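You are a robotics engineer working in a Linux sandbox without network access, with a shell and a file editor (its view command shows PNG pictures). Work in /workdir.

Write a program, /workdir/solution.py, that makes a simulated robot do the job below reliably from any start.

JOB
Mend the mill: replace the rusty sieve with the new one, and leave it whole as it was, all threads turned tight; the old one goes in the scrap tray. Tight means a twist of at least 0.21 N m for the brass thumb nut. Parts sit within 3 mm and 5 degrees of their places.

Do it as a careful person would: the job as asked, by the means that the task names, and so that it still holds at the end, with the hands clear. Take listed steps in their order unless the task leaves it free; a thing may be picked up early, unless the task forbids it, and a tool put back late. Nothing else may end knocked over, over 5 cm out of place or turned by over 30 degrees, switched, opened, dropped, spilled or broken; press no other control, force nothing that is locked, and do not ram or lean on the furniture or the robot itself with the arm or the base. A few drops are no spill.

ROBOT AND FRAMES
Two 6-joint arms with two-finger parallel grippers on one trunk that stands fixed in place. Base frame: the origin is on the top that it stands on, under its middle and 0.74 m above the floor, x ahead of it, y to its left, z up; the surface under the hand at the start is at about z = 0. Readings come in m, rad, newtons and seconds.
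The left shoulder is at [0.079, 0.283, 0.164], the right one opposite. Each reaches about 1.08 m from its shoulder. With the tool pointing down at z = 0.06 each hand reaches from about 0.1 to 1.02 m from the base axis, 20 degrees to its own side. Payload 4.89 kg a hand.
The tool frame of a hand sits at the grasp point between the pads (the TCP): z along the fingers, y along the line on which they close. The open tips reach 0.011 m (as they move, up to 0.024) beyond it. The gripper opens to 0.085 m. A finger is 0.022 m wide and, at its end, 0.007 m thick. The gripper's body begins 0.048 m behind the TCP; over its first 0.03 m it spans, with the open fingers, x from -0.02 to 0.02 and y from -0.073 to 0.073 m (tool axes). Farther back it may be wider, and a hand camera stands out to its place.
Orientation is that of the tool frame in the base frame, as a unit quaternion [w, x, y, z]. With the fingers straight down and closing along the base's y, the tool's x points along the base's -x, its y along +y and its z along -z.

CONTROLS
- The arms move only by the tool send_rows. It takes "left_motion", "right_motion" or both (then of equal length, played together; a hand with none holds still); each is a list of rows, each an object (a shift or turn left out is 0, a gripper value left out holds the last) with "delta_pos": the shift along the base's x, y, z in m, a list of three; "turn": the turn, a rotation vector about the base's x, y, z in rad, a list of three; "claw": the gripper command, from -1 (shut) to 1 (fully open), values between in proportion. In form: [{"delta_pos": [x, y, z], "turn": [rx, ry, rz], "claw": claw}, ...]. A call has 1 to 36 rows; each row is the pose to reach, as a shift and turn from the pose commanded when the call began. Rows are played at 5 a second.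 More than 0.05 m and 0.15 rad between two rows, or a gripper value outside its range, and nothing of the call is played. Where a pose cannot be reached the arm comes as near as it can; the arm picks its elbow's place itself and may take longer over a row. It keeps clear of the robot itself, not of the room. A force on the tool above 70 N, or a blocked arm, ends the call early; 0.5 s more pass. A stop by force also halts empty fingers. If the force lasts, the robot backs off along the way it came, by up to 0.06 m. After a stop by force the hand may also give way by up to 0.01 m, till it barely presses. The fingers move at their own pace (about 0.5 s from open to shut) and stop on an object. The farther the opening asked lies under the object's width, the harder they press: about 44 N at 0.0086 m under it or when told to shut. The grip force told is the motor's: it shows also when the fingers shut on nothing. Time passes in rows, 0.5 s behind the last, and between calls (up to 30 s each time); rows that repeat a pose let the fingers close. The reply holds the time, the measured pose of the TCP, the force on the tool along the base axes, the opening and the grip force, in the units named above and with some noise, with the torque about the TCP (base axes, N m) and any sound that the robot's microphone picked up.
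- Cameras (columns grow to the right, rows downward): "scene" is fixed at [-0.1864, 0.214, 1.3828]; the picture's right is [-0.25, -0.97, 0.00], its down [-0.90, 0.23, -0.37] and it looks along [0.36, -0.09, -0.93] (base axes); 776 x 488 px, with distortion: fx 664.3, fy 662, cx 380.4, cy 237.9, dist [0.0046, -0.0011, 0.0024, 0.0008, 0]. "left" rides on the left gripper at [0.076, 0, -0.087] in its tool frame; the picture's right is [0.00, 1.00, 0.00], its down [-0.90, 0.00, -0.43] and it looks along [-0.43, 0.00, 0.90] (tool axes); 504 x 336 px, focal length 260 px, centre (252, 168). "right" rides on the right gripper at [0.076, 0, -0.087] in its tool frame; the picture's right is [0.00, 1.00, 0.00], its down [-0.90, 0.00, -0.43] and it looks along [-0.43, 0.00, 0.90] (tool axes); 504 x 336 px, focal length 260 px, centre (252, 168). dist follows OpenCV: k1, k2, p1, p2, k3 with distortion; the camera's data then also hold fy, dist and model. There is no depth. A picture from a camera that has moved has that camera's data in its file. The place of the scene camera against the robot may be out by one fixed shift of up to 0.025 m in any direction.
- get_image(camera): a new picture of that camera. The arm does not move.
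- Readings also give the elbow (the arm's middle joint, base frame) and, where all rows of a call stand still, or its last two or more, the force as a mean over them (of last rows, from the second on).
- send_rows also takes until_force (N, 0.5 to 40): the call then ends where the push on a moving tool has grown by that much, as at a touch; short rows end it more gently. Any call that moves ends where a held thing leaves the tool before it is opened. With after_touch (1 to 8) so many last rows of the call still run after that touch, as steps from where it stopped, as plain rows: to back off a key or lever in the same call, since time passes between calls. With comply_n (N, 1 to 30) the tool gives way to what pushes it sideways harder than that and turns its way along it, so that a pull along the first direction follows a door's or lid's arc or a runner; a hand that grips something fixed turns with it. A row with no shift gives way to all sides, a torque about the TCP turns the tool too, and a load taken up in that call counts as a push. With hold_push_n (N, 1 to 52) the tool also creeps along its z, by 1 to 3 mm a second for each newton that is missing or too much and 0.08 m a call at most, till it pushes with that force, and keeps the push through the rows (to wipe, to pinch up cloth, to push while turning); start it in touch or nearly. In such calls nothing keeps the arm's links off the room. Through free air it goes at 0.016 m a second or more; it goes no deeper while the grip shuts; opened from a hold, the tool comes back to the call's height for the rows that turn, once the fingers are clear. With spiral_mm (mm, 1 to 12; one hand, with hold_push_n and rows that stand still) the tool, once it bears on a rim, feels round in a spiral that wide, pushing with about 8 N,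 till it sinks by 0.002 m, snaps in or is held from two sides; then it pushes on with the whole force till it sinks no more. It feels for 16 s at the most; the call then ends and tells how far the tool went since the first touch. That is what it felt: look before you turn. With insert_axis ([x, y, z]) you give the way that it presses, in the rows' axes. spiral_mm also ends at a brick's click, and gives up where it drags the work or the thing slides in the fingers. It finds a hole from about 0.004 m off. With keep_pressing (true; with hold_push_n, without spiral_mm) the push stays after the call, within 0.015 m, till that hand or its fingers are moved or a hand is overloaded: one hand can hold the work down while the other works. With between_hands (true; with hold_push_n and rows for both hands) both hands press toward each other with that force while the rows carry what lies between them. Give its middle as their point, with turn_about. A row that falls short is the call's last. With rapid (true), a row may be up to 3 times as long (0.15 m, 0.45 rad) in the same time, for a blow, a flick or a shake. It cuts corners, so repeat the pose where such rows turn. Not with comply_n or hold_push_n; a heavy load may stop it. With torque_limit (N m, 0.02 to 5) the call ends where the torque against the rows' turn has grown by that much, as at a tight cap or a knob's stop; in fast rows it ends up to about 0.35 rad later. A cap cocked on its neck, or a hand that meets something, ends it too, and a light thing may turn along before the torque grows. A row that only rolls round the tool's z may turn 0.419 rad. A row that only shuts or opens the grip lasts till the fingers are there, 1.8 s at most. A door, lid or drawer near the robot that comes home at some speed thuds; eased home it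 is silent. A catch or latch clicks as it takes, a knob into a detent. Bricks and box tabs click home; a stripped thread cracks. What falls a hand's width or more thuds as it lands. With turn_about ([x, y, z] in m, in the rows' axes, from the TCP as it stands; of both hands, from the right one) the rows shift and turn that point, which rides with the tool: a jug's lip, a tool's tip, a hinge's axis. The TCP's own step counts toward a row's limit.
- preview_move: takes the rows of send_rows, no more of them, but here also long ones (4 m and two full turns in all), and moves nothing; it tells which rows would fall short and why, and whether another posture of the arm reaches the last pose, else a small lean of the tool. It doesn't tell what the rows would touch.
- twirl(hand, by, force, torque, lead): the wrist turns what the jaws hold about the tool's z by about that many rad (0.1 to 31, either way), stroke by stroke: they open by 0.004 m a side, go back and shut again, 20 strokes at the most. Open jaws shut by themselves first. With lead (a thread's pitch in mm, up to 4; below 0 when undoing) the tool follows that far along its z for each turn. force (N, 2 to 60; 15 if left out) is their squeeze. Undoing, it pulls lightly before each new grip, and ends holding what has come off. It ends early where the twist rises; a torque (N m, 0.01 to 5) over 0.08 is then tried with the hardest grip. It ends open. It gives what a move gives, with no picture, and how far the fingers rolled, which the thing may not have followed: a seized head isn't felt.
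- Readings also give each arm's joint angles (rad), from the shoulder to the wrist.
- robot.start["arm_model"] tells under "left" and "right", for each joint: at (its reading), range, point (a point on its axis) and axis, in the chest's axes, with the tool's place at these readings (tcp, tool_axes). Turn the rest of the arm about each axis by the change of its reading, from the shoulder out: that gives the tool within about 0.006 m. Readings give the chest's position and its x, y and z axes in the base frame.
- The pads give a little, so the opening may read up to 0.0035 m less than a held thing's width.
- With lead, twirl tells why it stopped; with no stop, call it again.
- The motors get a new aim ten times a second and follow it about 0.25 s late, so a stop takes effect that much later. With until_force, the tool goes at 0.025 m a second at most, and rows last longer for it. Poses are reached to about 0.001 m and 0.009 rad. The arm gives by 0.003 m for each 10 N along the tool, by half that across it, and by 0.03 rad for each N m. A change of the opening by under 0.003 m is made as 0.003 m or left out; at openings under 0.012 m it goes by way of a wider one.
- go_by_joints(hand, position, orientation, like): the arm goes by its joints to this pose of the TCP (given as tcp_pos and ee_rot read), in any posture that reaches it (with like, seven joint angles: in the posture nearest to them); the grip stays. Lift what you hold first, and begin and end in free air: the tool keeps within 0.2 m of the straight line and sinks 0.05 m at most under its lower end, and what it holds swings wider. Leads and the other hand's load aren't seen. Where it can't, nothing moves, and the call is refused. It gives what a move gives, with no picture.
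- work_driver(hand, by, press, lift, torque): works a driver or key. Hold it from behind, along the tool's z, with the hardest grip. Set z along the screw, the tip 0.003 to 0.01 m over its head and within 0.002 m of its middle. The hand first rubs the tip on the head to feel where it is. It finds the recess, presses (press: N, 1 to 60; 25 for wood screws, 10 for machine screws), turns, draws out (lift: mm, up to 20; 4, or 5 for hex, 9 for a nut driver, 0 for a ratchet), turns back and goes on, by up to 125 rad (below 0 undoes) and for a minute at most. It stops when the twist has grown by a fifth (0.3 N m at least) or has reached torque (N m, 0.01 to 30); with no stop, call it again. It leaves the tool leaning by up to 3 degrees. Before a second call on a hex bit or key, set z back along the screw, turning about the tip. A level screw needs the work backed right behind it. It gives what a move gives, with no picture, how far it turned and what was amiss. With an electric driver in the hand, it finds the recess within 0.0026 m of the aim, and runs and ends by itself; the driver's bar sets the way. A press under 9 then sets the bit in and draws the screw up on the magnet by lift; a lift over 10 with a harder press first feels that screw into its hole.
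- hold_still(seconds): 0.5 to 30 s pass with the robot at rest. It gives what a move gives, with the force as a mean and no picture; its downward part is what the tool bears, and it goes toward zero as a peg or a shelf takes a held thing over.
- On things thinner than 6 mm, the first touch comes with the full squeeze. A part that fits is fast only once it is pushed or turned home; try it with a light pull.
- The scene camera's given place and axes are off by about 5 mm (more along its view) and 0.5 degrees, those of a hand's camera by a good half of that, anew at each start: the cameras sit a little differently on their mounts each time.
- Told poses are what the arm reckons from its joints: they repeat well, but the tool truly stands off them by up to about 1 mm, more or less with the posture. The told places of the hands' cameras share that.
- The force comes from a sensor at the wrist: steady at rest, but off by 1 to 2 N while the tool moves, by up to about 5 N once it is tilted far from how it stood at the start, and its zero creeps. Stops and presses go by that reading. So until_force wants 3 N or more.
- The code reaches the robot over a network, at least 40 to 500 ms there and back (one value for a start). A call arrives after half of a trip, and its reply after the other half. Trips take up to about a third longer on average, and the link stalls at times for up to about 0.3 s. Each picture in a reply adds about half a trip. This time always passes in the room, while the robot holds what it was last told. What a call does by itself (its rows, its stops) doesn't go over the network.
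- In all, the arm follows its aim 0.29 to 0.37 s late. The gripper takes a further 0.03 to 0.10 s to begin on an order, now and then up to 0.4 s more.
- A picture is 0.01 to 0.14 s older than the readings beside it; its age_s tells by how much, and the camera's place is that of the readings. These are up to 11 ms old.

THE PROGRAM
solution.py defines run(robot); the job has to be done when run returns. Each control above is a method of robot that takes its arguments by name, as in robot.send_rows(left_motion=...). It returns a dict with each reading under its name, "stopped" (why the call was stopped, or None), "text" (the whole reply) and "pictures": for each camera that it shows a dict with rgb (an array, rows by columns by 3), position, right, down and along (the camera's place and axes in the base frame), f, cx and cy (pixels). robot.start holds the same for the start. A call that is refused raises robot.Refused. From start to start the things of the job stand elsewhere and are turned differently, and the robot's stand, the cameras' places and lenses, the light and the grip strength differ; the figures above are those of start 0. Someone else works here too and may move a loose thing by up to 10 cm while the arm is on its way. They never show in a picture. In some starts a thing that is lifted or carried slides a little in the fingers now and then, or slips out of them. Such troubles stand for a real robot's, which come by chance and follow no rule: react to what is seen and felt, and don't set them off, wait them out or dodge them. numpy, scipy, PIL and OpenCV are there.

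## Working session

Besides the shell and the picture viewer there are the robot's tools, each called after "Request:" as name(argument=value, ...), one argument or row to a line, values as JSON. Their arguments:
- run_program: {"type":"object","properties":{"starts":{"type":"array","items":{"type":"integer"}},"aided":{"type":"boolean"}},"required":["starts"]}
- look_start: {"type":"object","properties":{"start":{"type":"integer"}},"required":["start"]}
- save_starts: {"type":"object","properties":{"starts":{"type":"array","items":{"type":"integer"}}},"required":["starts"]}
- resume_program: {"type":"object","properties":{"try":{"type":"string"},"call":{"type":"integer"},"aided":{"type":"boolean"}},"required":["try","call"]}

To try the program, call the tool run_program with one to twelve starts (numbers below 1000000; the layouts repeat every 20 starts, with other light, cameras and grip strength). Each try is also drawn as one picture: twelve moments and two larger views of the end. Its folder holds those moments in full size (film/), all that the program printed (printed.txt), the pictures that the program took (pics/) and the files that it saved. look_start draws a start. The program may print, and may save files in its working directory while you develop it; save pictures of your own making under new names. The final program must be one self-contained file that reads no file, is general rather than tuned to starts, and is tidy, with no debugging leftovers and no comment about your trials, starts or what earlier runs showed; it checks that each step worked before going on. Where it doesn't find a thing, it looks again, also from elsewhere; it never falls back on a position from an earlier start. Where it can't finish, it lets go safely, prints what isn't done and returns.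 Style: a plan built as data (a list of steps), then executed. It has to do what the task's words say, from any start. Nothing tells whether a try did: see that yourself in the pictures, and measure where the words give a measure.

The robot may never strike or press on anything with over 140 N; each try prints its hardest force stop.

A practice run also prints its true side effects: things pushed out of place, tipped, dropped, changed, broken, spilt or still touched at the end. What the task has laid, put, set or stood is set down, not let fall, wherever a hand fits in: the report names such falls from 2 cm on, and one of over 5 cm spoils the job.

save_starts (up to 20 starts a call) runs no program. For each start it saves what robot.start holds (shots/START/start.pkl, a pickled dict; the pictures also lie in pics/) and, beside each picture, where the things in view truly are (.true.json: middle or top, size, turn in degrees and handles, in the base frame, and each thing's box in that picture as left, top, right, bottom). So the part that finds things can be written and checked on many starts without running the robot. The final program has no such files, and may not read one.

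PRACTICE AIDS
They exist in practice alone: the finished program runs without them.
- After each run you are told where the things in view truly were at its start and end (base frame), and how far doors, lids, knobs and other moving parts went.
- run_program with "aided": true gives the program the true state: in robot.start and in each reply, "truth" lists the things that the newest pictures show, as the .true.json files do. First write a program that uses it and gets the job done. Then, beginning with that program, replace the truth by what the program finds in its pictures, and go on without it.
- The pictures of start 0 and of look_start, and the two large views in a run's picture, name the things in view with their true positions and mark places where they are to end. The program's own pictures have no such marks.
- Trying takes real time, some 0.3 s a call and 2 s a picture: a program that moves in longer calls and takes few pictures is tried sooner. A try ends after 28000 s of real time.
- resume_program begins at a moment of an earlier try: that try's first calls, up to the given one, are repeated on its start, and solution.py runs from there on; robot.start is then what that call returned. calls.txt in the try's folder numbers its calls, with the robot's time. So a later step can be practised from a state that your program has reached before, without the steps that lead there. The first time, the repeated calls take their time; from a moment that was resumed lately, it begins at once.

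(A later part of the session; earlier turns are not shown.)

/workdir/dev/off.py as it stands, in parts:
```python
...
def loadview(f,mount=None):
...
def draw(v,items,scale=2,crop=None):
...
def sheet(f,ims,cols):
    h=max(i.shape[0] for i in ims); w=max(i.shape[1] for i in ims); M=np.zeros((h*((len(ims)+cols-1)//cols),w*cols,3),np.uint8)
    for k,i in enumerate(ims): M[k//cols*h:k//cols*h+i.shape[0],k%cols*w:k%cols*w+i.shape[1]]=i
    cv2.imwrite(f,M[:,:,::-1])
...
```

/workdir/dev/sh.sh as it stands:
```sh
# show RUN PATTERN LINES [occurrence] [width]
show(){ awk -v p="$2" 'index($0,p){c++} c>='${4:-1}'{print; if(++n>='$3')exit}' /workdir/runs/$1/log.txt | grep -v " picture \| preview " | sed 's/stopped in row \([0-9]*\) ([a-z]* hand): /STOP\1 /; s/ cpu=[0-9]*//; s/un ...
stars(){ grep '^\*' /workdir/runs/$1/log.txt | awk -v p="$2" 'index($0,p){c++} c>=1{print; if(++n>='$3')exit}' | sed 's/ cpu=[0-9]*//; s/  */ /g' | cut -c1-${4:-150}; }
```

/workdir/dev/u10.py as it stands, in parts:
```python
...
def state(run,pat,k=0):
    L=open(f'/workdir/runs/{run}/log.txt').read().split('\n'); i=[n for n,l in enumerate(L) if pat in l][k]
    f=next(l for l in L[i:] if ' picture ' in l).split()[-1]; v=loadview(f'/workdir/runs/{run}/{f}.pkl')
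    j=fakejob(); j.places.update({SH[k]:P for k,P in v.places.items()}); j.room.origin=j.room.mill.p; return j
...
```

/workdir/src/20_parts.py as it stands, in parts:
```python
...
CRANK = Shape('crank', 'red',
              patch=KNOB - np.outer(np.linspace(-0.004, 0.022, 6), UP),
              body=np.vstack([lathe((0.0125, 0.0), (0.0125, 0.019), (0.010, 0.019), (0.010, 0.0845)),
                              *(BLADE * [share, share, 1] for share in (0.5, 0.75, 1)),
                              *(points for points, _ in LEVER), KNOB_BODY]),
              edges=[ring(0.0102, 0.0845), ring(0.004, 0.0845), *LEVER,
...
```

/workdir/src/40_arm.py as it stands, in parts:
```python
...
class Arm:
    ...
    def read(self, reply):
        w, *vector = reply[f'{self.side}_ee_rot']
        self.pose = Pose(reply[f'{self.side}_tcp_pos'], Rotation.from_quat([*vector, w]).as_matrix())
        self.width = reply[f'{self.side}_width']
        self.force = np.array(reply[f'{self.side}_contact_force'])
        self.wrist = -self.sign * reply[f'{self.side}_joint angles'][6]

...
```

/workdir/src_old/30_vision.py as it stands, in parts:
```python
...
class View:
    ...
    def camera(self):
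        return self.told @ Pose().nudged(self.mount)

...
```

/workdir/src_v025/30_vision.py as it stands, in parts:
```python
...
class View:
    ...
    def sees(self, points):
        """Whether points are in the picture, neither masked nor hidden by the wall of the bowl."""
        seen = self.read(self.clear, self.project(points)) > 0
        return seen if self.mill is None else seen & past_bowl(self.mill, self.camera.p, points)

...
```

```bash
cd /workdir; cat >> dev/sh.sh <<'EOF'

story(){ grep '^\* \(DROP\|choose\|hunt near\|!!!\|recheck\)' /workdir/runs/$1/log.txt | sed 's/ cpu=[0-9]*//; s/  */ /g; s/thick 0.02 //; s/ trueyaw.*truetilt/ tt/; s/merit=0.00//; s/margin/m/; s/hunt near/  seen/; s/cost [0-9.]* //; s/\.[0-9]\([] ]\)/\1/g' | grep -v "take [-0-9]*/0 leave [-0-9]*/0 .*tilt=0" | uniq | cut -c1-130; }
EOF
. dev/sh.sh; for s in 85 86 87 88 89 94 95 96; do echo "== $s"; story 029_start$s | grep -v "recheck.*merit=\(0.[6-9]\|1\)" | sed 's/ERR=\[[^]]*\]//; s/ crank//' | tail -n 24; done
```

```text
== 85
* !!!!! unscrew the thumb nut: the thumb nut slipped out of the fingers
*   seen thumb nut p=[241 57 145] yaw=-91 tilt=2 merit=0.85  tt=0
* DROP at [347. 289. 147.]
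*   seen p=[474 301 57] yaw=-147 tilt=124 merit=0.84  tt=124
* choose left m 0.002 take 97/20 leave -77/5 exits 1 p=[373 258 61] yaw=36 tilt=115 
*   seen p=[379 263 56] yaw=26 tilt=114 merit=0.76  tt=116
* choose left m 0.005 take -69/45 leave 43/70 exits 1 p=[360 311 12. ] yaw=118 tilt=0 
*   seen p=[324 252 11] yaw=120 tilt=0 merit=0.51  tt=0
*   seen p=[324 252 12] yaw=120 tilt=0 merit=0.99  tt=0
* !!!!! topple: the slipped out of the fingers
*   seen p=[212 234 58] yaw=31 tilt=116 merit=0.73  tt=117
* !!!!! topple: there is no room to move the new sieve
== 86
* DROP at [ 394. -247. 101.]
*   seen p=[ 474 -388 46] yaw=129 tilt=115 merit=0.80  tt=116
* choose right m 0.0005 take 36/53 leave 73/70 exits 1 p=[ 394 -248 12. ] yaw=177 tilt=0 
*   seen p=[ 394 -248 12] yaw=177 tilt=0 merit=1.01  tt=0
* DROP at [ 394. -248. 137.]
*   seen p=[ 290 -388 46] yaw=70 tilt=116 merit=0.73  tt=117
* choose right m 0.005 take 140/16 leave -107/5 exits 1 p=[ 410 -196 61] yaw=-174 tilt=115 
*   seen p=[ 403 -198 57] yaw=172 tilt=116 merit=0.86  tt=116
* choose right m 0.005 take 77/46 leave 73/70 exits 1 p=[ 394 -248 12. ] yaw=147 tilt=0 
*   seen p=[ 395 -249 12] yaw=146 tilt=0 merit=1.00  tt=0
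* DROP at [ 394. -249. 130.]
*   seen p=[ 279 -299 57] yaw=48 tilt=112 merit=0.81  tt=113
* choose right m 0.002 take -45/43 leave -47/70 exits 1 p=[ 394 -248 12. ] yaw=27 tilt=0 
*   seen p=[ 394 -247 12. ] yaw=25 tilt=0 merit=0.99  tt=0
== 87
* DROP at [447. -81. 109.]
*   seen p=[ 518 -175 57. ] yaw=154 tilt=115 merit=0.78  tt=115
* choose right m 0.005 take 59/46 leave 77/70 exits 1 p=[ 445 -261 12. ] yaw=152 tilt=0 
*   seen p=[ 446 -261. 12] yaw=150 tilt=0 merit=0.96  tt=0
* !!!!! topple: the slipped out of the fingers
*   seen p=[ 372 -320 57] yaw=61 tilt=112 merit=0.76  tt=113
* !!!!! topple: there is no room to move the
== 88
* DROP at [ 454. -254. 137.]
*   seen p=[ 467 -237 12] yaw=-116 tilt=0 merit=0.97  tt=0
* !!!!! stand up: the slipped out of the fingers
*   seen p=[ 543 -158. 54] yaw=164 tilt=113 merit=0.80  tt=113
* choose right m 0.005 take 70/44 leave 77/70 exits 1 p=[ 456 -254 12. ] yaw=152 tilt=0 
* !!!!! stand up: the slipped out of the fingers
*   seen p=[ 501 -200 57] yaw=-158 tilt=116 merit=0.88  tt=116
* choose right m 0.005 take 106/46 leave 77/70 exits 1 p=[ 456 -254 12. ] yaw=152 tilt=0 
*   seen p=[ 456 -252 12] yaw=147 tilt=0 merit=0.99  tt=0
* DROP at [ 456. -253. 114.]
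*   seen p=[ 473 -264 12] yaw=140 tilt=0 merit=0.99  tt=0
* DROP at [ 389. -184. 153.]
*   seen p=[ 439 -290 56] yaw=-32 tilt=114 merit=0.78  tt=115
* choose right m 0.005 take 57/56 leave 77/60 exits 1 p=[ 456 -254 12. ] yaw=2 tilt=0 
*   seen p=[ 456 -252 12. ] yaw=1 tilt=0 merit=0.97  tt=0
== 89
* DROP at [ 436. -216. 158.]
*   seen p=[ 535 -302 45] yaw=148 tilt=116 merit=0.80  tt=116
* choose right m 0.005 take 53/46 leave 74/70 exits 1 p=[ 448 -235 12. ] yaw=148 tilt=0 
* !!!!! stand up: the fingers did not get to the
*   seen p=[ 535 -301 45] yaw=148 tilt=116 merit=0.85  tt=116
* choose right m 0.005 take 53/46 leave 74/70 exits 1 p=[ 448 -235 12. ] yaw=148 tilt=0 
* !!!!! stand up: the fingers did not get to the
*   seen p=[ 535 -302 45] yaw=148 tilt=116 merit=0.83  tt=116
* choose right m 0.005 take 53/47 leave 74/70 exits 1 p=[ 448 -235 12. ] yaw=148 tilt=0 
* !!!!! stand up: the fingers did not get to the
*   seen p=[ 535 -301 45. ] yaw=148 tilt=116 merit=0.83  tt=116
* choose right m 0.005 take 53/46 leave 74/70 exits 1 p=[ 448 -235 12. ] yaw=148 tilt=0 
* !!!!! stand up: the fingers did not get to the
== 94
* !!!!! topple: the slipped out of the fingers
*   seen p=[ 408 -208 12] yaw=-122 tilt=0 merit=0.99  tt=0
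* DROP at [393. -35. 176.]
*   seen p=[442 -76 58] yaw=160 tilt=116 merit=0.80  tt=116
* recheck thumb nut p=[ 367 -136 12. ] yaw=178 tilt=0 merit=0.38  tt=32
*   seen thumb nut p=[ 364 -138 16] yaw=-50 tilt=23 merit=0.82  tt=32
* choose right m 0.005 take 64/47 leave -47/70 exits 1 p=[ 402 -219 12. ] yaw=28 tilt=0 
*   seen p=[ 401 -220. 11] yaw=24 tilt=0 merit=0.99  tt=0
* DROP at [ 378. -183. 174.]
*   seen p=[453 -92. 55] yaw=-123 tilt=124 merit=0.84  tt=124
* choose right m 0.005 take 123/27 leave 73/5 exits 1 p=[ 418 -167. 61] yaw=-173 tilt=115 
* !!!!! stand up: the fingers did not get to the
*   seen p=[452 -91 56] yaw=-124 tilt=124 merit=0.86  tt=124
* choose right m 0.005 take 123/28 leave 73/5 exits 1 p=[ 418 -167. 61] yaw=-173 tilt=115 
* !!!!! stand up: the fingers did not get to the
*   seen p=[453. -91 55] yaw=-124 tilt=124 merit=0.84  tt=124
* choose right m 0.005 take 123/27 leave 73/5 exits 1 p=[ 418 -167. 61] yaw=-173 tilt=115 
* !!!!! stand up: the fingers did not get to the
*   seen p=[452 -91 55. ] yaw=-124 tilt=123 merit=0.86  tt=124
* choose right m 0.005 take 123/27 leave 73/5 exits 1 p=[ 418 -167. 61] yaw=-173 tilt=115 
* !!!!! stand up: the fingers did not get to the
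== 95
* DROP at [453. -49. 116.]
*   seen p=[ 543 -151 51] yaw=154 tilt=112 merit=0.81  tt=112
* choose right m 0.005 take 59/58 leave 77/60 exits 1 p=[ 454 -231 12. ] yaw=-178 tilt=0 
*   seen p=[ 454 -230. 12] yaw=-178 tilt=0 merit=0.98  tt=0
* DROP at [ 454. -229. 93.]
*   seen p=[ 385. -366 47] yaw=78 tilt=117 merit=0.71  tt=117
* choose right m 0.005 take -30/31 leave 77/25 exits 1 p=[466 1 61] yaw=-170 tilt=115 
*   seen p=[454 5 58] yaw=-179 tilt=115 merit=0.89  tt=116
* choose right m 0.005 take 85/46 leave -73/70 exits 1 p=[454 -51 12. ] yaw=2 tilt=0 
*   seen p=[452 -49 12. ] yaw=0 tilt=0 merit=0.98  tt=0
* DROP at [452. -49. 122.]
*   seen p=[ 437 -116. 56] yaw=29 tilt=114 merit=0.88  tt=115
* recheck thumb nut p=[ 433 -149 12. ] yaw=-177 tilt=0 merit=0.53  tt=0
*   seen thumb nut p=[ 433 -148 12] yaw=166 tilt=5 merit=0.52  tt=0
* choose right m 0.005 take 120/47 leave 77/70 exits 1 p=[ 454 -231 12. ] yaw=2 tilt=0 
*   seen p=[ 453 -229 12] yaw=3 tilt=0 merit=0.97  tt=0
== 96
* DROP at [398. -65. 100.]
*   seen p=[ 399 -100 57] yaw=-122 tilt=69 merit=0.81  tt=69
* choose right m 0.005 take 50/32 leave 47/40 exits 1 p=[ 396 -247. 12. ] yaw=-117 tilt=0 
*   seen p=[ 378 -222 11] yaw=-113 tilt=0 merit=0.50  tt=0
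*   seen p=[ 378 -223. 11] yaw=-113 tilt=0 merit=0.94  tt=0
* DROP at [ 379. -224. 126.]
*   seen p=[ 481 -360 45] yaw=131 tilt=115 merit=0.76  tt=116
* choose right m 0.005 take 45/30 leave 77/15 exits 1 p=[ 408 -193 86] yaw=161 tilt=115 
*   seen p=[ 438 -211 56] yaw=151 tilt=114 merit=0.80  tt=116
* choose left m 0.005 take 56/45 leave 47/70 exits 1 p=[336 273. 12. ] yaw=122 tilt=0 
*   seen p=[336 273 11] yaw=116 tilt=0 merit=1.02  tt=0
* DROP at [336. 274. 125.]
*   seen p=[324 294 59. ] yaw=75 tilt=77 merit=0.82  tt=77
* choose left m 0.005 take -47/47 leave -43/40 exits 1 p=[336 273. 12. ] yaw=92 tilt=0 
* !!!!! stand up: the slipped out of the fingers
*   seen p=[485. 331 44] yaw=-156 tilt=115 merit=0.75  tt=116
* choose left m 0.005 take -61/45 leave 47/70 exits 1 p=[396 273. 12. ] yaw=-27 tilt=0 
* !!!!! stand up: the fingers did not get to the
*   seen p=[484 332 44] yaw=-156 tilt=115 merit=0.78  tt=116
* choose left m 0.005 take -61/45 leave 47/70 exits 1 p=[396 273. 12. ] yaw=-27 tilt=0 
* !!!!! stand up: the fingers did not get to the
*   seen p=[484 332 43] yaw=-156 tilt=115 merit=0.79  tt=116
* choose left m 0.005 take -61/45 leave 47/70 exits 1 p=[396 273. 12. ] yaw=-27 tilt=0 
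* !!!!! stand up: the fingers did not get to the
```

```bash
cd /workdir; . dev/sh.sh; for s in "89 53/46" "94 123/27" "96 -61/45"; do set -- $s; show 029_start$1 "take $2" 12 1 170 | grep -v "215\|214" | head -8; done; cat > dev/u19.py <<'EOF'
exec(open('/workdir/dev/u10.py').read().rsplit('if __name__',1)[0])
ims=[]
for run,pat in (('89','take 53/46'),('94','take 123/27'),('96','take -61/45'),('85','no room'),('87','no room')):
    L=open(f'runs/029_start{run}/log.txt').read().split('\n'); i=[n for n,l in enumerate(L) if pat in l][0]
    fs=[l.split()[-1] for l in L[:i] if ' picture ' in l]
    j=state('029_start'+run,pat); P=j.places[CRANK]
    vs=[loadview(f'runs/029_start{run}/{f}.pkl') for f in fs[-10:]]
    vs=[v for v in vs if v.sees(P(CRANK.body)).mean()>0.8]; vs.sort(key=lambda v:np.linalg.norm(v.camera.p-P.p))
    ims.append(draw(vs[0],[],1))
sheet('/tmp/s.png',ims,3)
EOF
python3 dev/u19.py
```

```text
* choose right margin 0.005 thick 0.02 cost 0.30 take 53/46 leave 74/70 exits 1 crank p=[ 448.2 -235.6 12. ] yaw=148.7 tilt=0.0 merit=0.00
* confirm crank p=[ 534.4 -302.2 44.5] yaw=149.1 tilt=116.2 merit=0.64 ERR=[-1.1 1.2 -0.6] trueyaw=149.0 truetilt=116
#198 [408] r [ 483.5 -366.9 58.3] yaw=53/46 w=38.0 F=[1.5, -2.8, 2.1] Mz=0.34 {'uf': 6} 
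* confirm crank p=[ 534.7 -301.2 45.4] yaw=149.0 tilt=115.7 merit=0.91 ERR=[-0.6 1.8 0.5] trueyaw=149.0 truetilt=116
#200 [409] r [ 484.2 -366.3 59.6] yaw=54/46 w=38.0 F=[1.3, -2.5, 2.0] Mz=0.27 
#201 [412] r [ 500.6 -347.1 35.5] yaw=54/45 w=38.0 F=[1.5, -3.5, 2.3] Mz=0.28 {'uf': 5} STOP6 the force on the tool changed 
* !!!!! stand up: the fingers did not get to the crank
* choose right margin 0.005 thick 0.02 cost 0.30 take 123/27 leave 73/5 exits 1 crank p=[ 418.1 -167. 61.7] yaw=-173.6 tilt=115.0 merit=0.00
* confirm crank p=[453.4 -93.2 54.6] yaw=-123.4 tilt=124.2 merit=0.93 ERR=[ 0.9 -1.5 -0.6] trueyaw=-124.0 truetilt=124
#423 [851] r [ 475.7 -144.7 72.7] yaw=124/27 w=37.8 F=[-1.1, -0.2, 0.2] Mz=-0.08 {'uf': 6} 
* confirm crank p=[452.9 -93.4 54.9] yaw=-123.1 tilt=124.5 merit=0.97 ERR=[ 0.6 -1.3 -0.7] trueyaw=-124.0 truetilt=124
#425 [853] r [ 474.7 -144.4 72.5] yaw=124/28 w=37.8 F=[-1.2, -0.5, 0.3] Mz=-0.08 
#426 [855] r [ 480.9 -128.3 41.6] yaw=124/28 w=37.8 F=[-0.6, 0.1, 0.7] Mz=-0.08 {'uf': 5} STOP6 the force on the tool changed 
* !!!!! stand up: the fingers did not get to the crank
* choose left margin 0.005 thick 0.02 cost 0.30 take -61/45 leave 47/70 exits 1 crank p=[396.7 273. 12. ] yaw=-27.6 tilt=0.0 merit=0.00
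* confirm crank p=[485.5 333. 43.3] yaw=-156.4 tilt=115.0 merit=0.61 ERR=[ 1. 0.9 -0.8] trueyaw=-157.0 truetilt=116
#667 [1662] l [443.5 403.9 58.6] yaw=-61/45 w=38.5 F=[-0.5, -1.2, 0.9] Mz=0.21 {'uf': 6} 
* confirm crank p=[484.6 332.4 44.8] yaw=-156.6 tilt=115.4 merit=0.96 ERR=[0.6 0.4 0. ] trueyaw=-157.0 truetilt=116
#669 [1664] l [442.4 402.6 60.6] yaw=-61/46 w=38.5 F=[-0.9, -0.9, 0.7] Mz=0.22 
#670 [1667] l [455.9 382.8 37.5] yaw=-61/46 w=38.5 F=[0.1, -1.6, 2.1] Mz=0.24 {'uf': 5} STOP5 the force on the tool changed 
* !!!!! stand up: the fingers did not get to the crank
```

View /tmp/s.png

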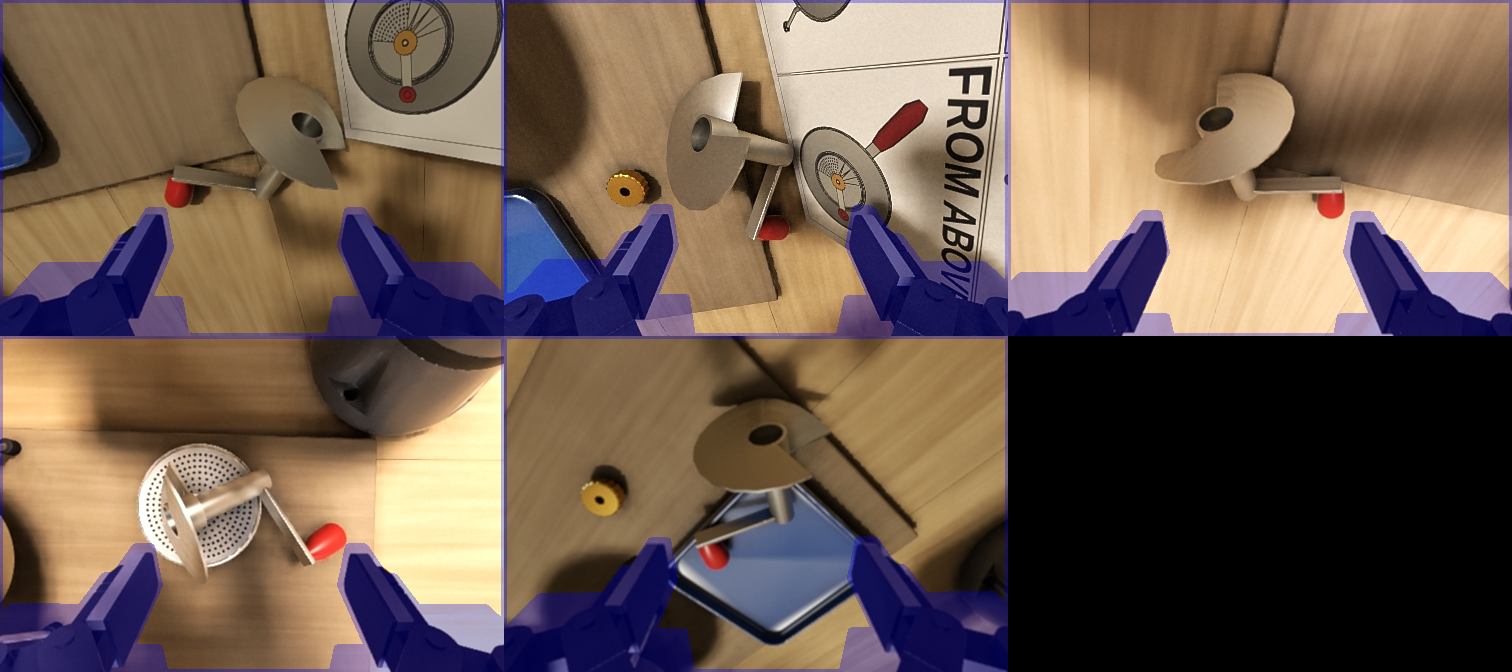

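```bash
cd /workdir && wc -l src/*.py && cat src/10_geometry.py src/20_parts.py
```

```text
  123 src/10_geometry.py
  252 src/20_parts.py
  242 src/30_vision.py
  194 src/40_arm.py
  134 src/50_room.py
  720 src/60_job.py
 1665 total
"""Mend the vegetable mill: swap its rusty sieve for the new one and build it up again.

The parts are found by matching their outlines in the pictures of the hand cameras. Grips and
paths are chosen against a point model of the work place, so a part that was moved or has slipped
out of the fingers is looked for, set upright where need be, and taken again. PLAN, at the end,
lists the steps. Lengths are in metres; yaw, lean, tilt and bearings are in degrees.
"""
from contextlib import suppress
from dataclasses import dataclass, field, replace
from functools import cached_property, lru_cache
from itertools import islice, product

import cv2
import numpy as np
from scipy.ndimage import map_coordinates
from scipy.optimize import least_squares
from scipy.spatial import cKDTree
from scipy.spatial.transform import Rotation

# ---------------------------------------------------------------- geometry

X, Y, UP = np.eye(3)
DOWNWARD = np.diag([-1.0, 1.0, -1.0])


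def unit(v):
    return v / np.maximum(np.linalg.norm(v, axis=-1, keepdims=True), 1e-12)


def rotation(vector):
    return Rotation.from_rotvec(vector).as_matrix()


def rotation_vector(matrix):
    return Rotation.from_matrix(matrix).as_rotvec()


def turn(axis, degrees):
    return rotation(np.multiply.outer(np.radians(degrees), axis))


def bearing(v):
    return np.degrees(np.arctan2(v[1], v[0]))


def wrap(degrees):
    return (degrees + 180) % 360 - 180


def level_distance(a, b):
    return np.linalg.norm((a - b)[..., :2], axis=-1)


def polar(radius, degrees, z=0.0):
    a = np.radians(degrees)
    return np.stack(np.broadcast_arrays(radius * np.cos(a), radius * np.sin(a), z), -1)


def lattice(half, step):
    """Points of a regular grid about the origin, with the given half extent along each axis."""
    ticks = [np.arange(-round(h / step), round(h / step) + 1) * step for h in half]
    return np.stack(np.meshgrid(*ticks, indexing='ij'), -1).reshape(-1, len(half))


class Pose:
    """A rigid placement, or a stack of them: pose @ pose chains two, pose(points) carries points along."""

    def __init__(self, p=(0, 0, 0), r=np.eye(3)):
        self.p = np.array(p, float)
        self.r = np.array(np.broadcast_to(r, self.p.shape + (3,)), float)

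    @staticmethod
    def stack(poses):
        return Pose([pose.p for pose in poses], [pose.r for pose in poses])

    def __getitem__(self, index):
        return Pose(self.p[index], self.r[index])

    def __call__(self, points):
        return np.asarray(points) @ self.r.swapaxes(-1, -2) + (self.p if self.p.ndim == 1 else self.p[:, None])

    def __matmul__(self, other):
        return Pose(self.p + np.einsum('...ij,...j->...i', self.r, other.p), self.r @ other.r)

    def __add__(self, shift):
        return Pose(self.p + shift, self.r)

    @property
    def inverse(self):
        return Pose(-np.einsum('...i,...ij->...j', self.p, self.r), self.r.swapaxes(-1, -2))

    @property
    def z(self):
        return self.p[..., 2]

    @property
    def yaw(self):
        return bearing(self.r[:, 0])

    @property
    def tilt(self):
        return np.degrees(np.arccos(np.clip(self.r[..., 2, 2], -1, 1)))

    def at_height(self, z):
        return Pose([*self.p[:2], z], self.r)

    def backed(self, distance):
        return self + self.r[:, 2] * -distance

    def nudged(self, change, pivot=np.zeros(3)):
        """Shifted by change[:3] and turned by change[3:], in the outer axes, about its own point pivot."""
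        r = rotation(change[..., 3:]) @ self.r
        return Pose(self.p + change[..., :3] + np.einsum('...ij,...j->...i', self.r - r, pivot), r)


def upright(p, yaw=0.0):
    return Pose(p, turn(UP, yaw))


def pointing_down(yaw=0.0, lean=0.0):
    """Tool axes with the fingers down. The hand leans toward the bearing yaw, away from its camera."""
    return turn(UP, yaw) @ turn(Y, lean) @ DOWNWARD

# ---------------------------------------------------------------- the things of the job

BOARD_Z, TRAY_FLOOR_Z = 0.012, 0.016
TRUNK_RADIUS = 0.12
WORK_DEPTH = 0.30                                           # from the mill to just short of the leaflet
BOARD_MIDDLE, BOARD_HALF = (0.06, 0.0), (0.15, 0.32)        # from the mill, short of the board's edges
RIM_RADIUS, RIM_Z, BOWL_Z = 0.100, 0.117, 0.044
BOWL_WALL = [BOWL_Z, 0.060, RIM_Z], [0.058, 0.058, 0.098]   # heights, radii
POST_TOP = 0.158
HANDLE_Z = 0.107
THREAD_LENGTH, PITCH = 0.008, 0.00125
SIDES = unit(lattice((1, 1, 1), 0.25)[np.abs(lattice((1, 1, 1), 0.25)).max(1) == 1])


def ring(radius, z):
    """Points and tangents of a level circle."""
    degrees = np.linspace(0, 360, int(np.clip(radius * 2500, 16, 120)), endpoint=False)
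    return polar(radius, degrees, z), polar(1, degrees + 90)


def stroke(corners, step=0.003):
    """Points and tangents of a polyline."""
    points, tangents = [], []
    for a, b in zip(np.array(corners[:-1]), np.array(corners[1:])):
        count = max(1, round(np.linalg.norm(b - a) / step))
        points.append(a + np.outer((np.arange(count) + 0.5) / count, b - a))
        tangents.append(np.tile(unit(b - a), (count, 1)))
    return np.vstack(points), np.vstack(tangents)


def square(half, z, corner=0.0):
    """Points and tangents of a level square, without the ends of its sides."""
    points, tangents = stroke([(half, corner - half, z), (half, half - corner, z)], 0.005)
    quarters = Pose(np.zeros((4, 3)), turn(UP, np.arange(4) * 90))
    return quarters(points).reshape(-1, 3), quarters(tangents).reshape(-1, 3)


def lathe(*profile, step=0.006):
    """Points on the round surface that has this profile of (radius, z) corners."""
    corners = [(radius, 0, z) for radius, z in profile]
    return np.vstack([polar(radius, np.linspace(0, 360, 4 + int(2 * np.pi * radius / step), endpoint=False), z)
                      for radius, _, z in [*corners, *stroke(corners, step)[0]]])


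@dataclass(eq=False)
class Grip:
    """A way to hold a part. Its poses are given in the frame of the part."""
    tool: Pose              # the tool as it holds the part
    thickness: float        # what the jaws then span
    cost: float
    play: float = 0.018     # by how much the open jaws are wider
    entry: Pose = None      # the tool as it comes to the part, if a finger first has to hoist that
    hoist: Pose = Pose()    # where this brings the part

    def __post_init__(self):
        self.entry = self.entry or self.tool

    @property
    def hoists(self):
        return self.entry is not self.tool

    @property
    def opening(self):
        return self.thickness + self.play

    @property
    def squeeze(self):
        return max(self.thickness - 0.009, 0.0)

    def effort(self, pose):
        """Its cost with the part at this pose. A hoist that goes sideways rolls the part away."""
        return self.cost + 8 * abs(pose.r[2] @ rotation_vector(self.hoist.r))

    def hoisted(self, shape, pose):
        """Where the part is when the jaws shut. Hoisted, it still bears on what bore it."""
        raised = pose @ self.hoist
        return raised + (pose(shape.body)[:, 2].min() - raised(shape.body)[:, 2].min()) * UP


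def grips_across(height, thickness, yaws, leans, touches):
    """Grips across a round section. Leans, and touches (x and z of the section on the pads), come best first."""
    return [Grip(Pose((0, 0, height), pointing_down(yaw, lean)) @ Pose((-x, 0, -z)), thickness,
                 0.3 * (lean != leans[0]) + 0.1 * (lean < 0) + 0.2 * rank)
            for yaw, lean, (rank, (x, z)) in product(yaws, leans, enumerate(touches))]


@dataclass(eq=False)
class Shape:
    """A thing in its own frame: z up its axis, the origin under its middle."""
    name: str
    colour: str
    patch: np.ndarray                             # points that show the colour
    body: np.ndarray                              # points on its surface
    edges: list                                   # (points, tangents) of its sharp edges
    rounds: list = field(default_factory=list)    # cylinders on the axis: (radius, bottom, top)
    balls: list = field(default_factory=list)     # (centre, radius)
    accents: list = field(default_factory=list)   # lines that count once more in telling one attitude from another
    blanks: list = field(default_factory=list)    # lines on its plain top, where an edge speaks against the attitude
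    screens: list = field(default_factory=list)   # points on pieces that stand out and hide other things
    grips: list = field(default_factory=list)
    seat: float = 0.0                             # its height in the mill
    rest_tilts: tuple = (0,)                      # tilts at which it may be put down, best first
    yaw_shows: bool = False

    @cached_property
    def middle(self):
        return (self.body.min(0) + self.body.max(0)) / 2

    @cached_property
    def size(self):
        return np.ptp(self.body, axis=0).max()

    @cached_property
    def radius(self):
        return np.hypot(*self.body.T[:2]).max()

    @cached_property
    def sketches(self):
        """Its outline and accents from each of SIDES, as a fixed number of points spread evenly over the picture."""
        sketches = []
        for side in SIDES:
            lines = np.array(self.outline(self.middle + 0.2 * side, self.accents))
            length = np.cumsum(np.linalg.norm(np.cross(lines[1], side), axis=1))
            sketches.append(lines[:, np.searchsorted(length, np.linspace(0, length[-1], 90))])
        return np.array(sketches)

    def outline(self, eye, accents=()):
        """Points and tangents of the edges and silhouettes that can be seen from eye."""
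        pieces = [*self.edges, *accents]
        for radius, bottom, top in self.rounds:
            if (top - bottom) * np.hypot(*eye[:2]) > 0.003 * np.linalg.norm(eye):
                spread = np.degrees(np.arccos(min(1.0, radius / np.hypot(*eye[:2]))))
                for side in (bearing(eye) - spread, bearing(eye) + spread):
                    pieces.append(stroke([polar(radius, side, bottom), polar(radius, side, top)]))
        for centre, radius in self.balls:
            sight = unit(eye - centre)
            across = unit(np.cross(sight, X if abs(sight[0]) < 0.9 else Y))
            axes = np.array([across, np.cross(sight, across), sight])
            points, tangents = ring(radius, 0.0)
            pieces.append((centre + points @ axes, tangents @ axes))
        points, tangents = (np.vstack(column) for column in zip(*pieces))
        seen = ~self.hides(points, eye)
        return points[seen], tangents[seen]

    def hides(self, points, eye, slack=0.0004):
        ray = eye - points
        hidden = np.zeros(len(points), bool)
        rise = np.where(np.abs(ray[:, 2]) < 1e-9, 1e-9, ray[:, 2])
        nearest = -np.sum(points[:, :2] * ray[:, :2], 1) / np.maximum(np.sum(ray[:, :2] ** 2, 1), 1e-12)
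        for radius, bottom, top in self.rounds:
            ends = np.sort([(bottom + slack - points[:, 2]) / rise, (top - slack - points[:, 2]) / rise], 0)
            first, last = np.maximum(ends[0], 0), np.minimum(ends[1], 1)
            passing = points + ray * np.minimum(np.maximum(nearest, first), last)[:, None]
            hidden |= (first < last) & (np.hypot(passing[:, 0], passing[:, 1]) < radius - slack)
        for centre, radius in self.balls:
            along = np.maximum(np.sum((centre - points) * unit(ray), 1), 0)
            hidden |= np.linalg.norm(points + unit(ray) * along[:, None] - centre, axis=1) < radius - slack
        return hidden


ALL_ROUND = np.arange(0, 360, 30)


def rim_grip(yaw, roll, hoist, depth, gap):
    """A pinch on the rim of a sieve that lies hub down. One finger comes in depth under the rim, at a gap from it,
    and hoists it about the far side of the rim."""
    frame, axes = upright(0.002 * UP, yaw), turn(Y, -90) @ turn(UP, roll)
    tip = Pose(r=turn(Y, hoist))
    entry = Pose(0.054 * X, tip.r) @ Pose((0.0235 - depth, 0, gap - 0.009), axes)
    return Grip(frame @ Pose(0.062 * X, axes), 0.004, 3.0 + hoist / 15 + 60 * (0.013 - depth) + 0.3 * (gap < 0.003),
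                entry=frame @ entry, hoist=frame @ Pose(-0.054 * X) @ tip @ Pose(0.054 * X) @ frame.inverse)


RIM_GRIPS = [rim_grip(*numbers) for numbers in
             product(range(0, 360, 15), (-90, 90), (10, 22, 35), (0.013, 0.009, 0.006), (0.004, 0.002))]


def sieve_shape(name, colour):
    return Shape(name, colour,
                 patch=np.vstack([polar(radius, ALL_ROUND, 0.002) for radius in (0.025, 0.042)]),
                 body=lathe((0.054, 0.0), (0.054, 0.004), (0.050, 0.002), (0.010, 0.002), (0.010, 0.024)),
                 edges=[ring(0.0544, 0.0025), ring(0.0508, 0.003), ring(0.0102, 0.024), ring(0.010, 0.002),
                        ring(0.0041, 0.024), ring(0.0056, 0.0), ring(0.0544, 0.0)],
                 accents=[ring(0.0041, 0.024), ring(0.0056, 0.0)] * 4,
                 rounds=[(0.0544, 0.0, 0.0025), (0.0102, 0.002, 0.024)],
                 grips=RIM_GRIPS + grips_across(0.0167, 0.020, ALL_ROUND, (30, 0, 15, 45, 60, -15, -30, -45, -60),
                                                [(0, 0.0154), (0, 0.019)]),
                 seat=0.048, rest_tilts=(0, 30, 50))


OLD_SIEVE = sieve_shape('rusty sieve', 'rust')
NEW_SIEVE = sieve_shape('new sieve', 'white')

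FACE_GRIPS = [Grip(Pose(0.0085 * UP, turn(UP, yaw) @ turn(X, side)) @ Pose(-0.018 * UP), 0.017, 1.5)
              for yaw, side in product(range(0, 360, 15), (-90, 90))]
NUT = Shape('thumb nut', 'brass',
            patch=polar(0.010, ALL_ROUND, 0.012),
            body=lathe((0.008, 0.0), (0.008, 0.007), (0.0158, 0.007), (0.0158, 0.017), (0.005, 0.017)),
            edges=[ring(0.0151, 0.017), ring(0.0159, 0.0075), ring(0.004, 0.017), ring(0.004, 0.0),
                   ring(0.008, 0.0), ring(0.008, 0.0075)],
            accents=[ring(0.004, 0.017), ring(0.0043, 0.0)] * 2 + [
                stroke(polar(0.0159, degrees, np.array([0.009, 0.015])), 0.0015) for degrees in range(0, 360, 15)],
            blanks=[ring(0.0095, 0.017)],
            rounds=[(0.0151, 0.015, 0.017), (0.0159, 0.0075, 0.0158), (0.008, 0.0, 0.0075)],
            grips=FACE_GRIPS + grips_across(0.012, 0.032, ALL_ROUND, (0, *range(-165, 181, 15)),
                                            [(0, 0.016), (0, 0.020), (0.008, 0.021), (-0.008, 0.021)]),
            seat=0.138, rest_tilts=(0, 44, 70, 90, 180))

BLADE_DEGREES = np.linspace(-102, 170, 55)
BLADE = polar(0.0493, BLADE_DEGREES, np.interp(BLADE_DEGREES, [75, 110, 140, 170], [0.001, 0.004, 0.0115, 0.023]))
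LEVER = [stroke([(0.010, y, 0.078), (0.062, y, 0.078)]) for y in (-0.007, 0.007)]
KNOB = np.array([0.07, 0.0, 0.110])
KNOB_BODY = lathe((0.008, 0.076), (0.0115, 0.112), (0.005, 0.120)) + KNOB * X
CRANK = Shape('crank', 'red',
              patch=KNOB - np.outer(np.linspace(-0.004, 0.022, 6), UP),
              body=np.vstack([lathe((0.0125, 0.0), (0.0125, 0.019), (0.010, 0.019), (0.010, 0.0845)),
                              *(BLADE * [share, share, 1] for share in (0.5, 0.75, 1)),
                              *(points for points, _ in LEVER), KNOB_BODY]),
              edges=[ring(0.0102, 0.0845), ring(0.004, 0.0845), *LEVER,
                     stroke([BLADE[0] * [0.3, 0.3, 1], *BLADE, BLADE[-1] * [0.3, 0.3, 1]], 0.004)],
              rounds=[(0.0125, 0.0, 0.019), (0.0102, 0.019, 0.0845)],
              balls=[(KNOB, 0.0115)],
              screens=[np.vstack([points for points, _ in LEVER]), KNOB_BODY],
              grips=(grips_across(0.0686, 0.020, (0, 180), (0,), [(0, 0.0154)])
                     + grips_across(0.050, 0.020, ALL_ROUND + 15, (0, *range(-140, 141, 10)), [(0, 0.012)])),
              seat=0.054, rest_tilts=(0, 115), yaw_shows=True)

# The mill's x points along its handle.
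HANDLE = Pose(HANDLE_Z * UP, turn(Y, 90))(lathe((0.0125, 0.105), (0.0125, 0.205)))
LEG = np.vstack([lathe((0.007, BOARD_Z), (0.007, 0.018)) + 0.094 * X,
                 *(stroke([(0.094, y, 0.018), (0.062, y, 0.062)])[0] for y in (-0.003, 0.003))])
MILL = Shape('mill', 'white',
             patch=polar(0.085, ALL_ROUND, 0.096),
             body=np.vstack([lathe((0.059, 0.044), (0.059, 0.060), (RIM_RADIUS, RIM_Z), step=0.004),
                             lathe((0.054, 0.044), (0.004, 0.044), (0.004, POST_TOP)),
                             *(LEG @ turn(UP, degrees).T for degrees in (0, 120, 240)), HANDLE]),
             edges=[ring(RIM_RADIUS, RIM_Z), ring(RIM_RADIUS - 0.0036, RIM_Z), ring(0.0033, POST_TOP)],
             screens=[HANDLE])

TRAY = Shape('scrap tray', 'blue',
             patch=lattice((0.06, 0.06, 0), 0.03),
             body=np.vstack([square(0.080, z)[0] for z in (0.0, 0.007, 0.014)]),
             edges=[square(0.080, 0.012, 0.015)], yaw_shows=True)


# The leaflet leans back, with the middle of its foot at the origin.
SHEET = Pose(r=turn(Y, -60)) @ Pose((0.1485, 0, 0))
LEAFLET = Shape('leaflet', 'white',
                patch=SHEET(lattice((0.14, 0.20, 0), 0.04)),
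                body=SHEET(lattice((0.15, 0.22, 0), 0.01) + 0.004 * UP),
                edges=[stroke(SHEET(np.array([(1, 1, 0), (1, -1, 0), (-1, -1, 0), (-1, 1, 0), (1, 1, 0)])
                                    * (0.1485, 0.21, 0)), 0.01)], yaw_shows=True)
```

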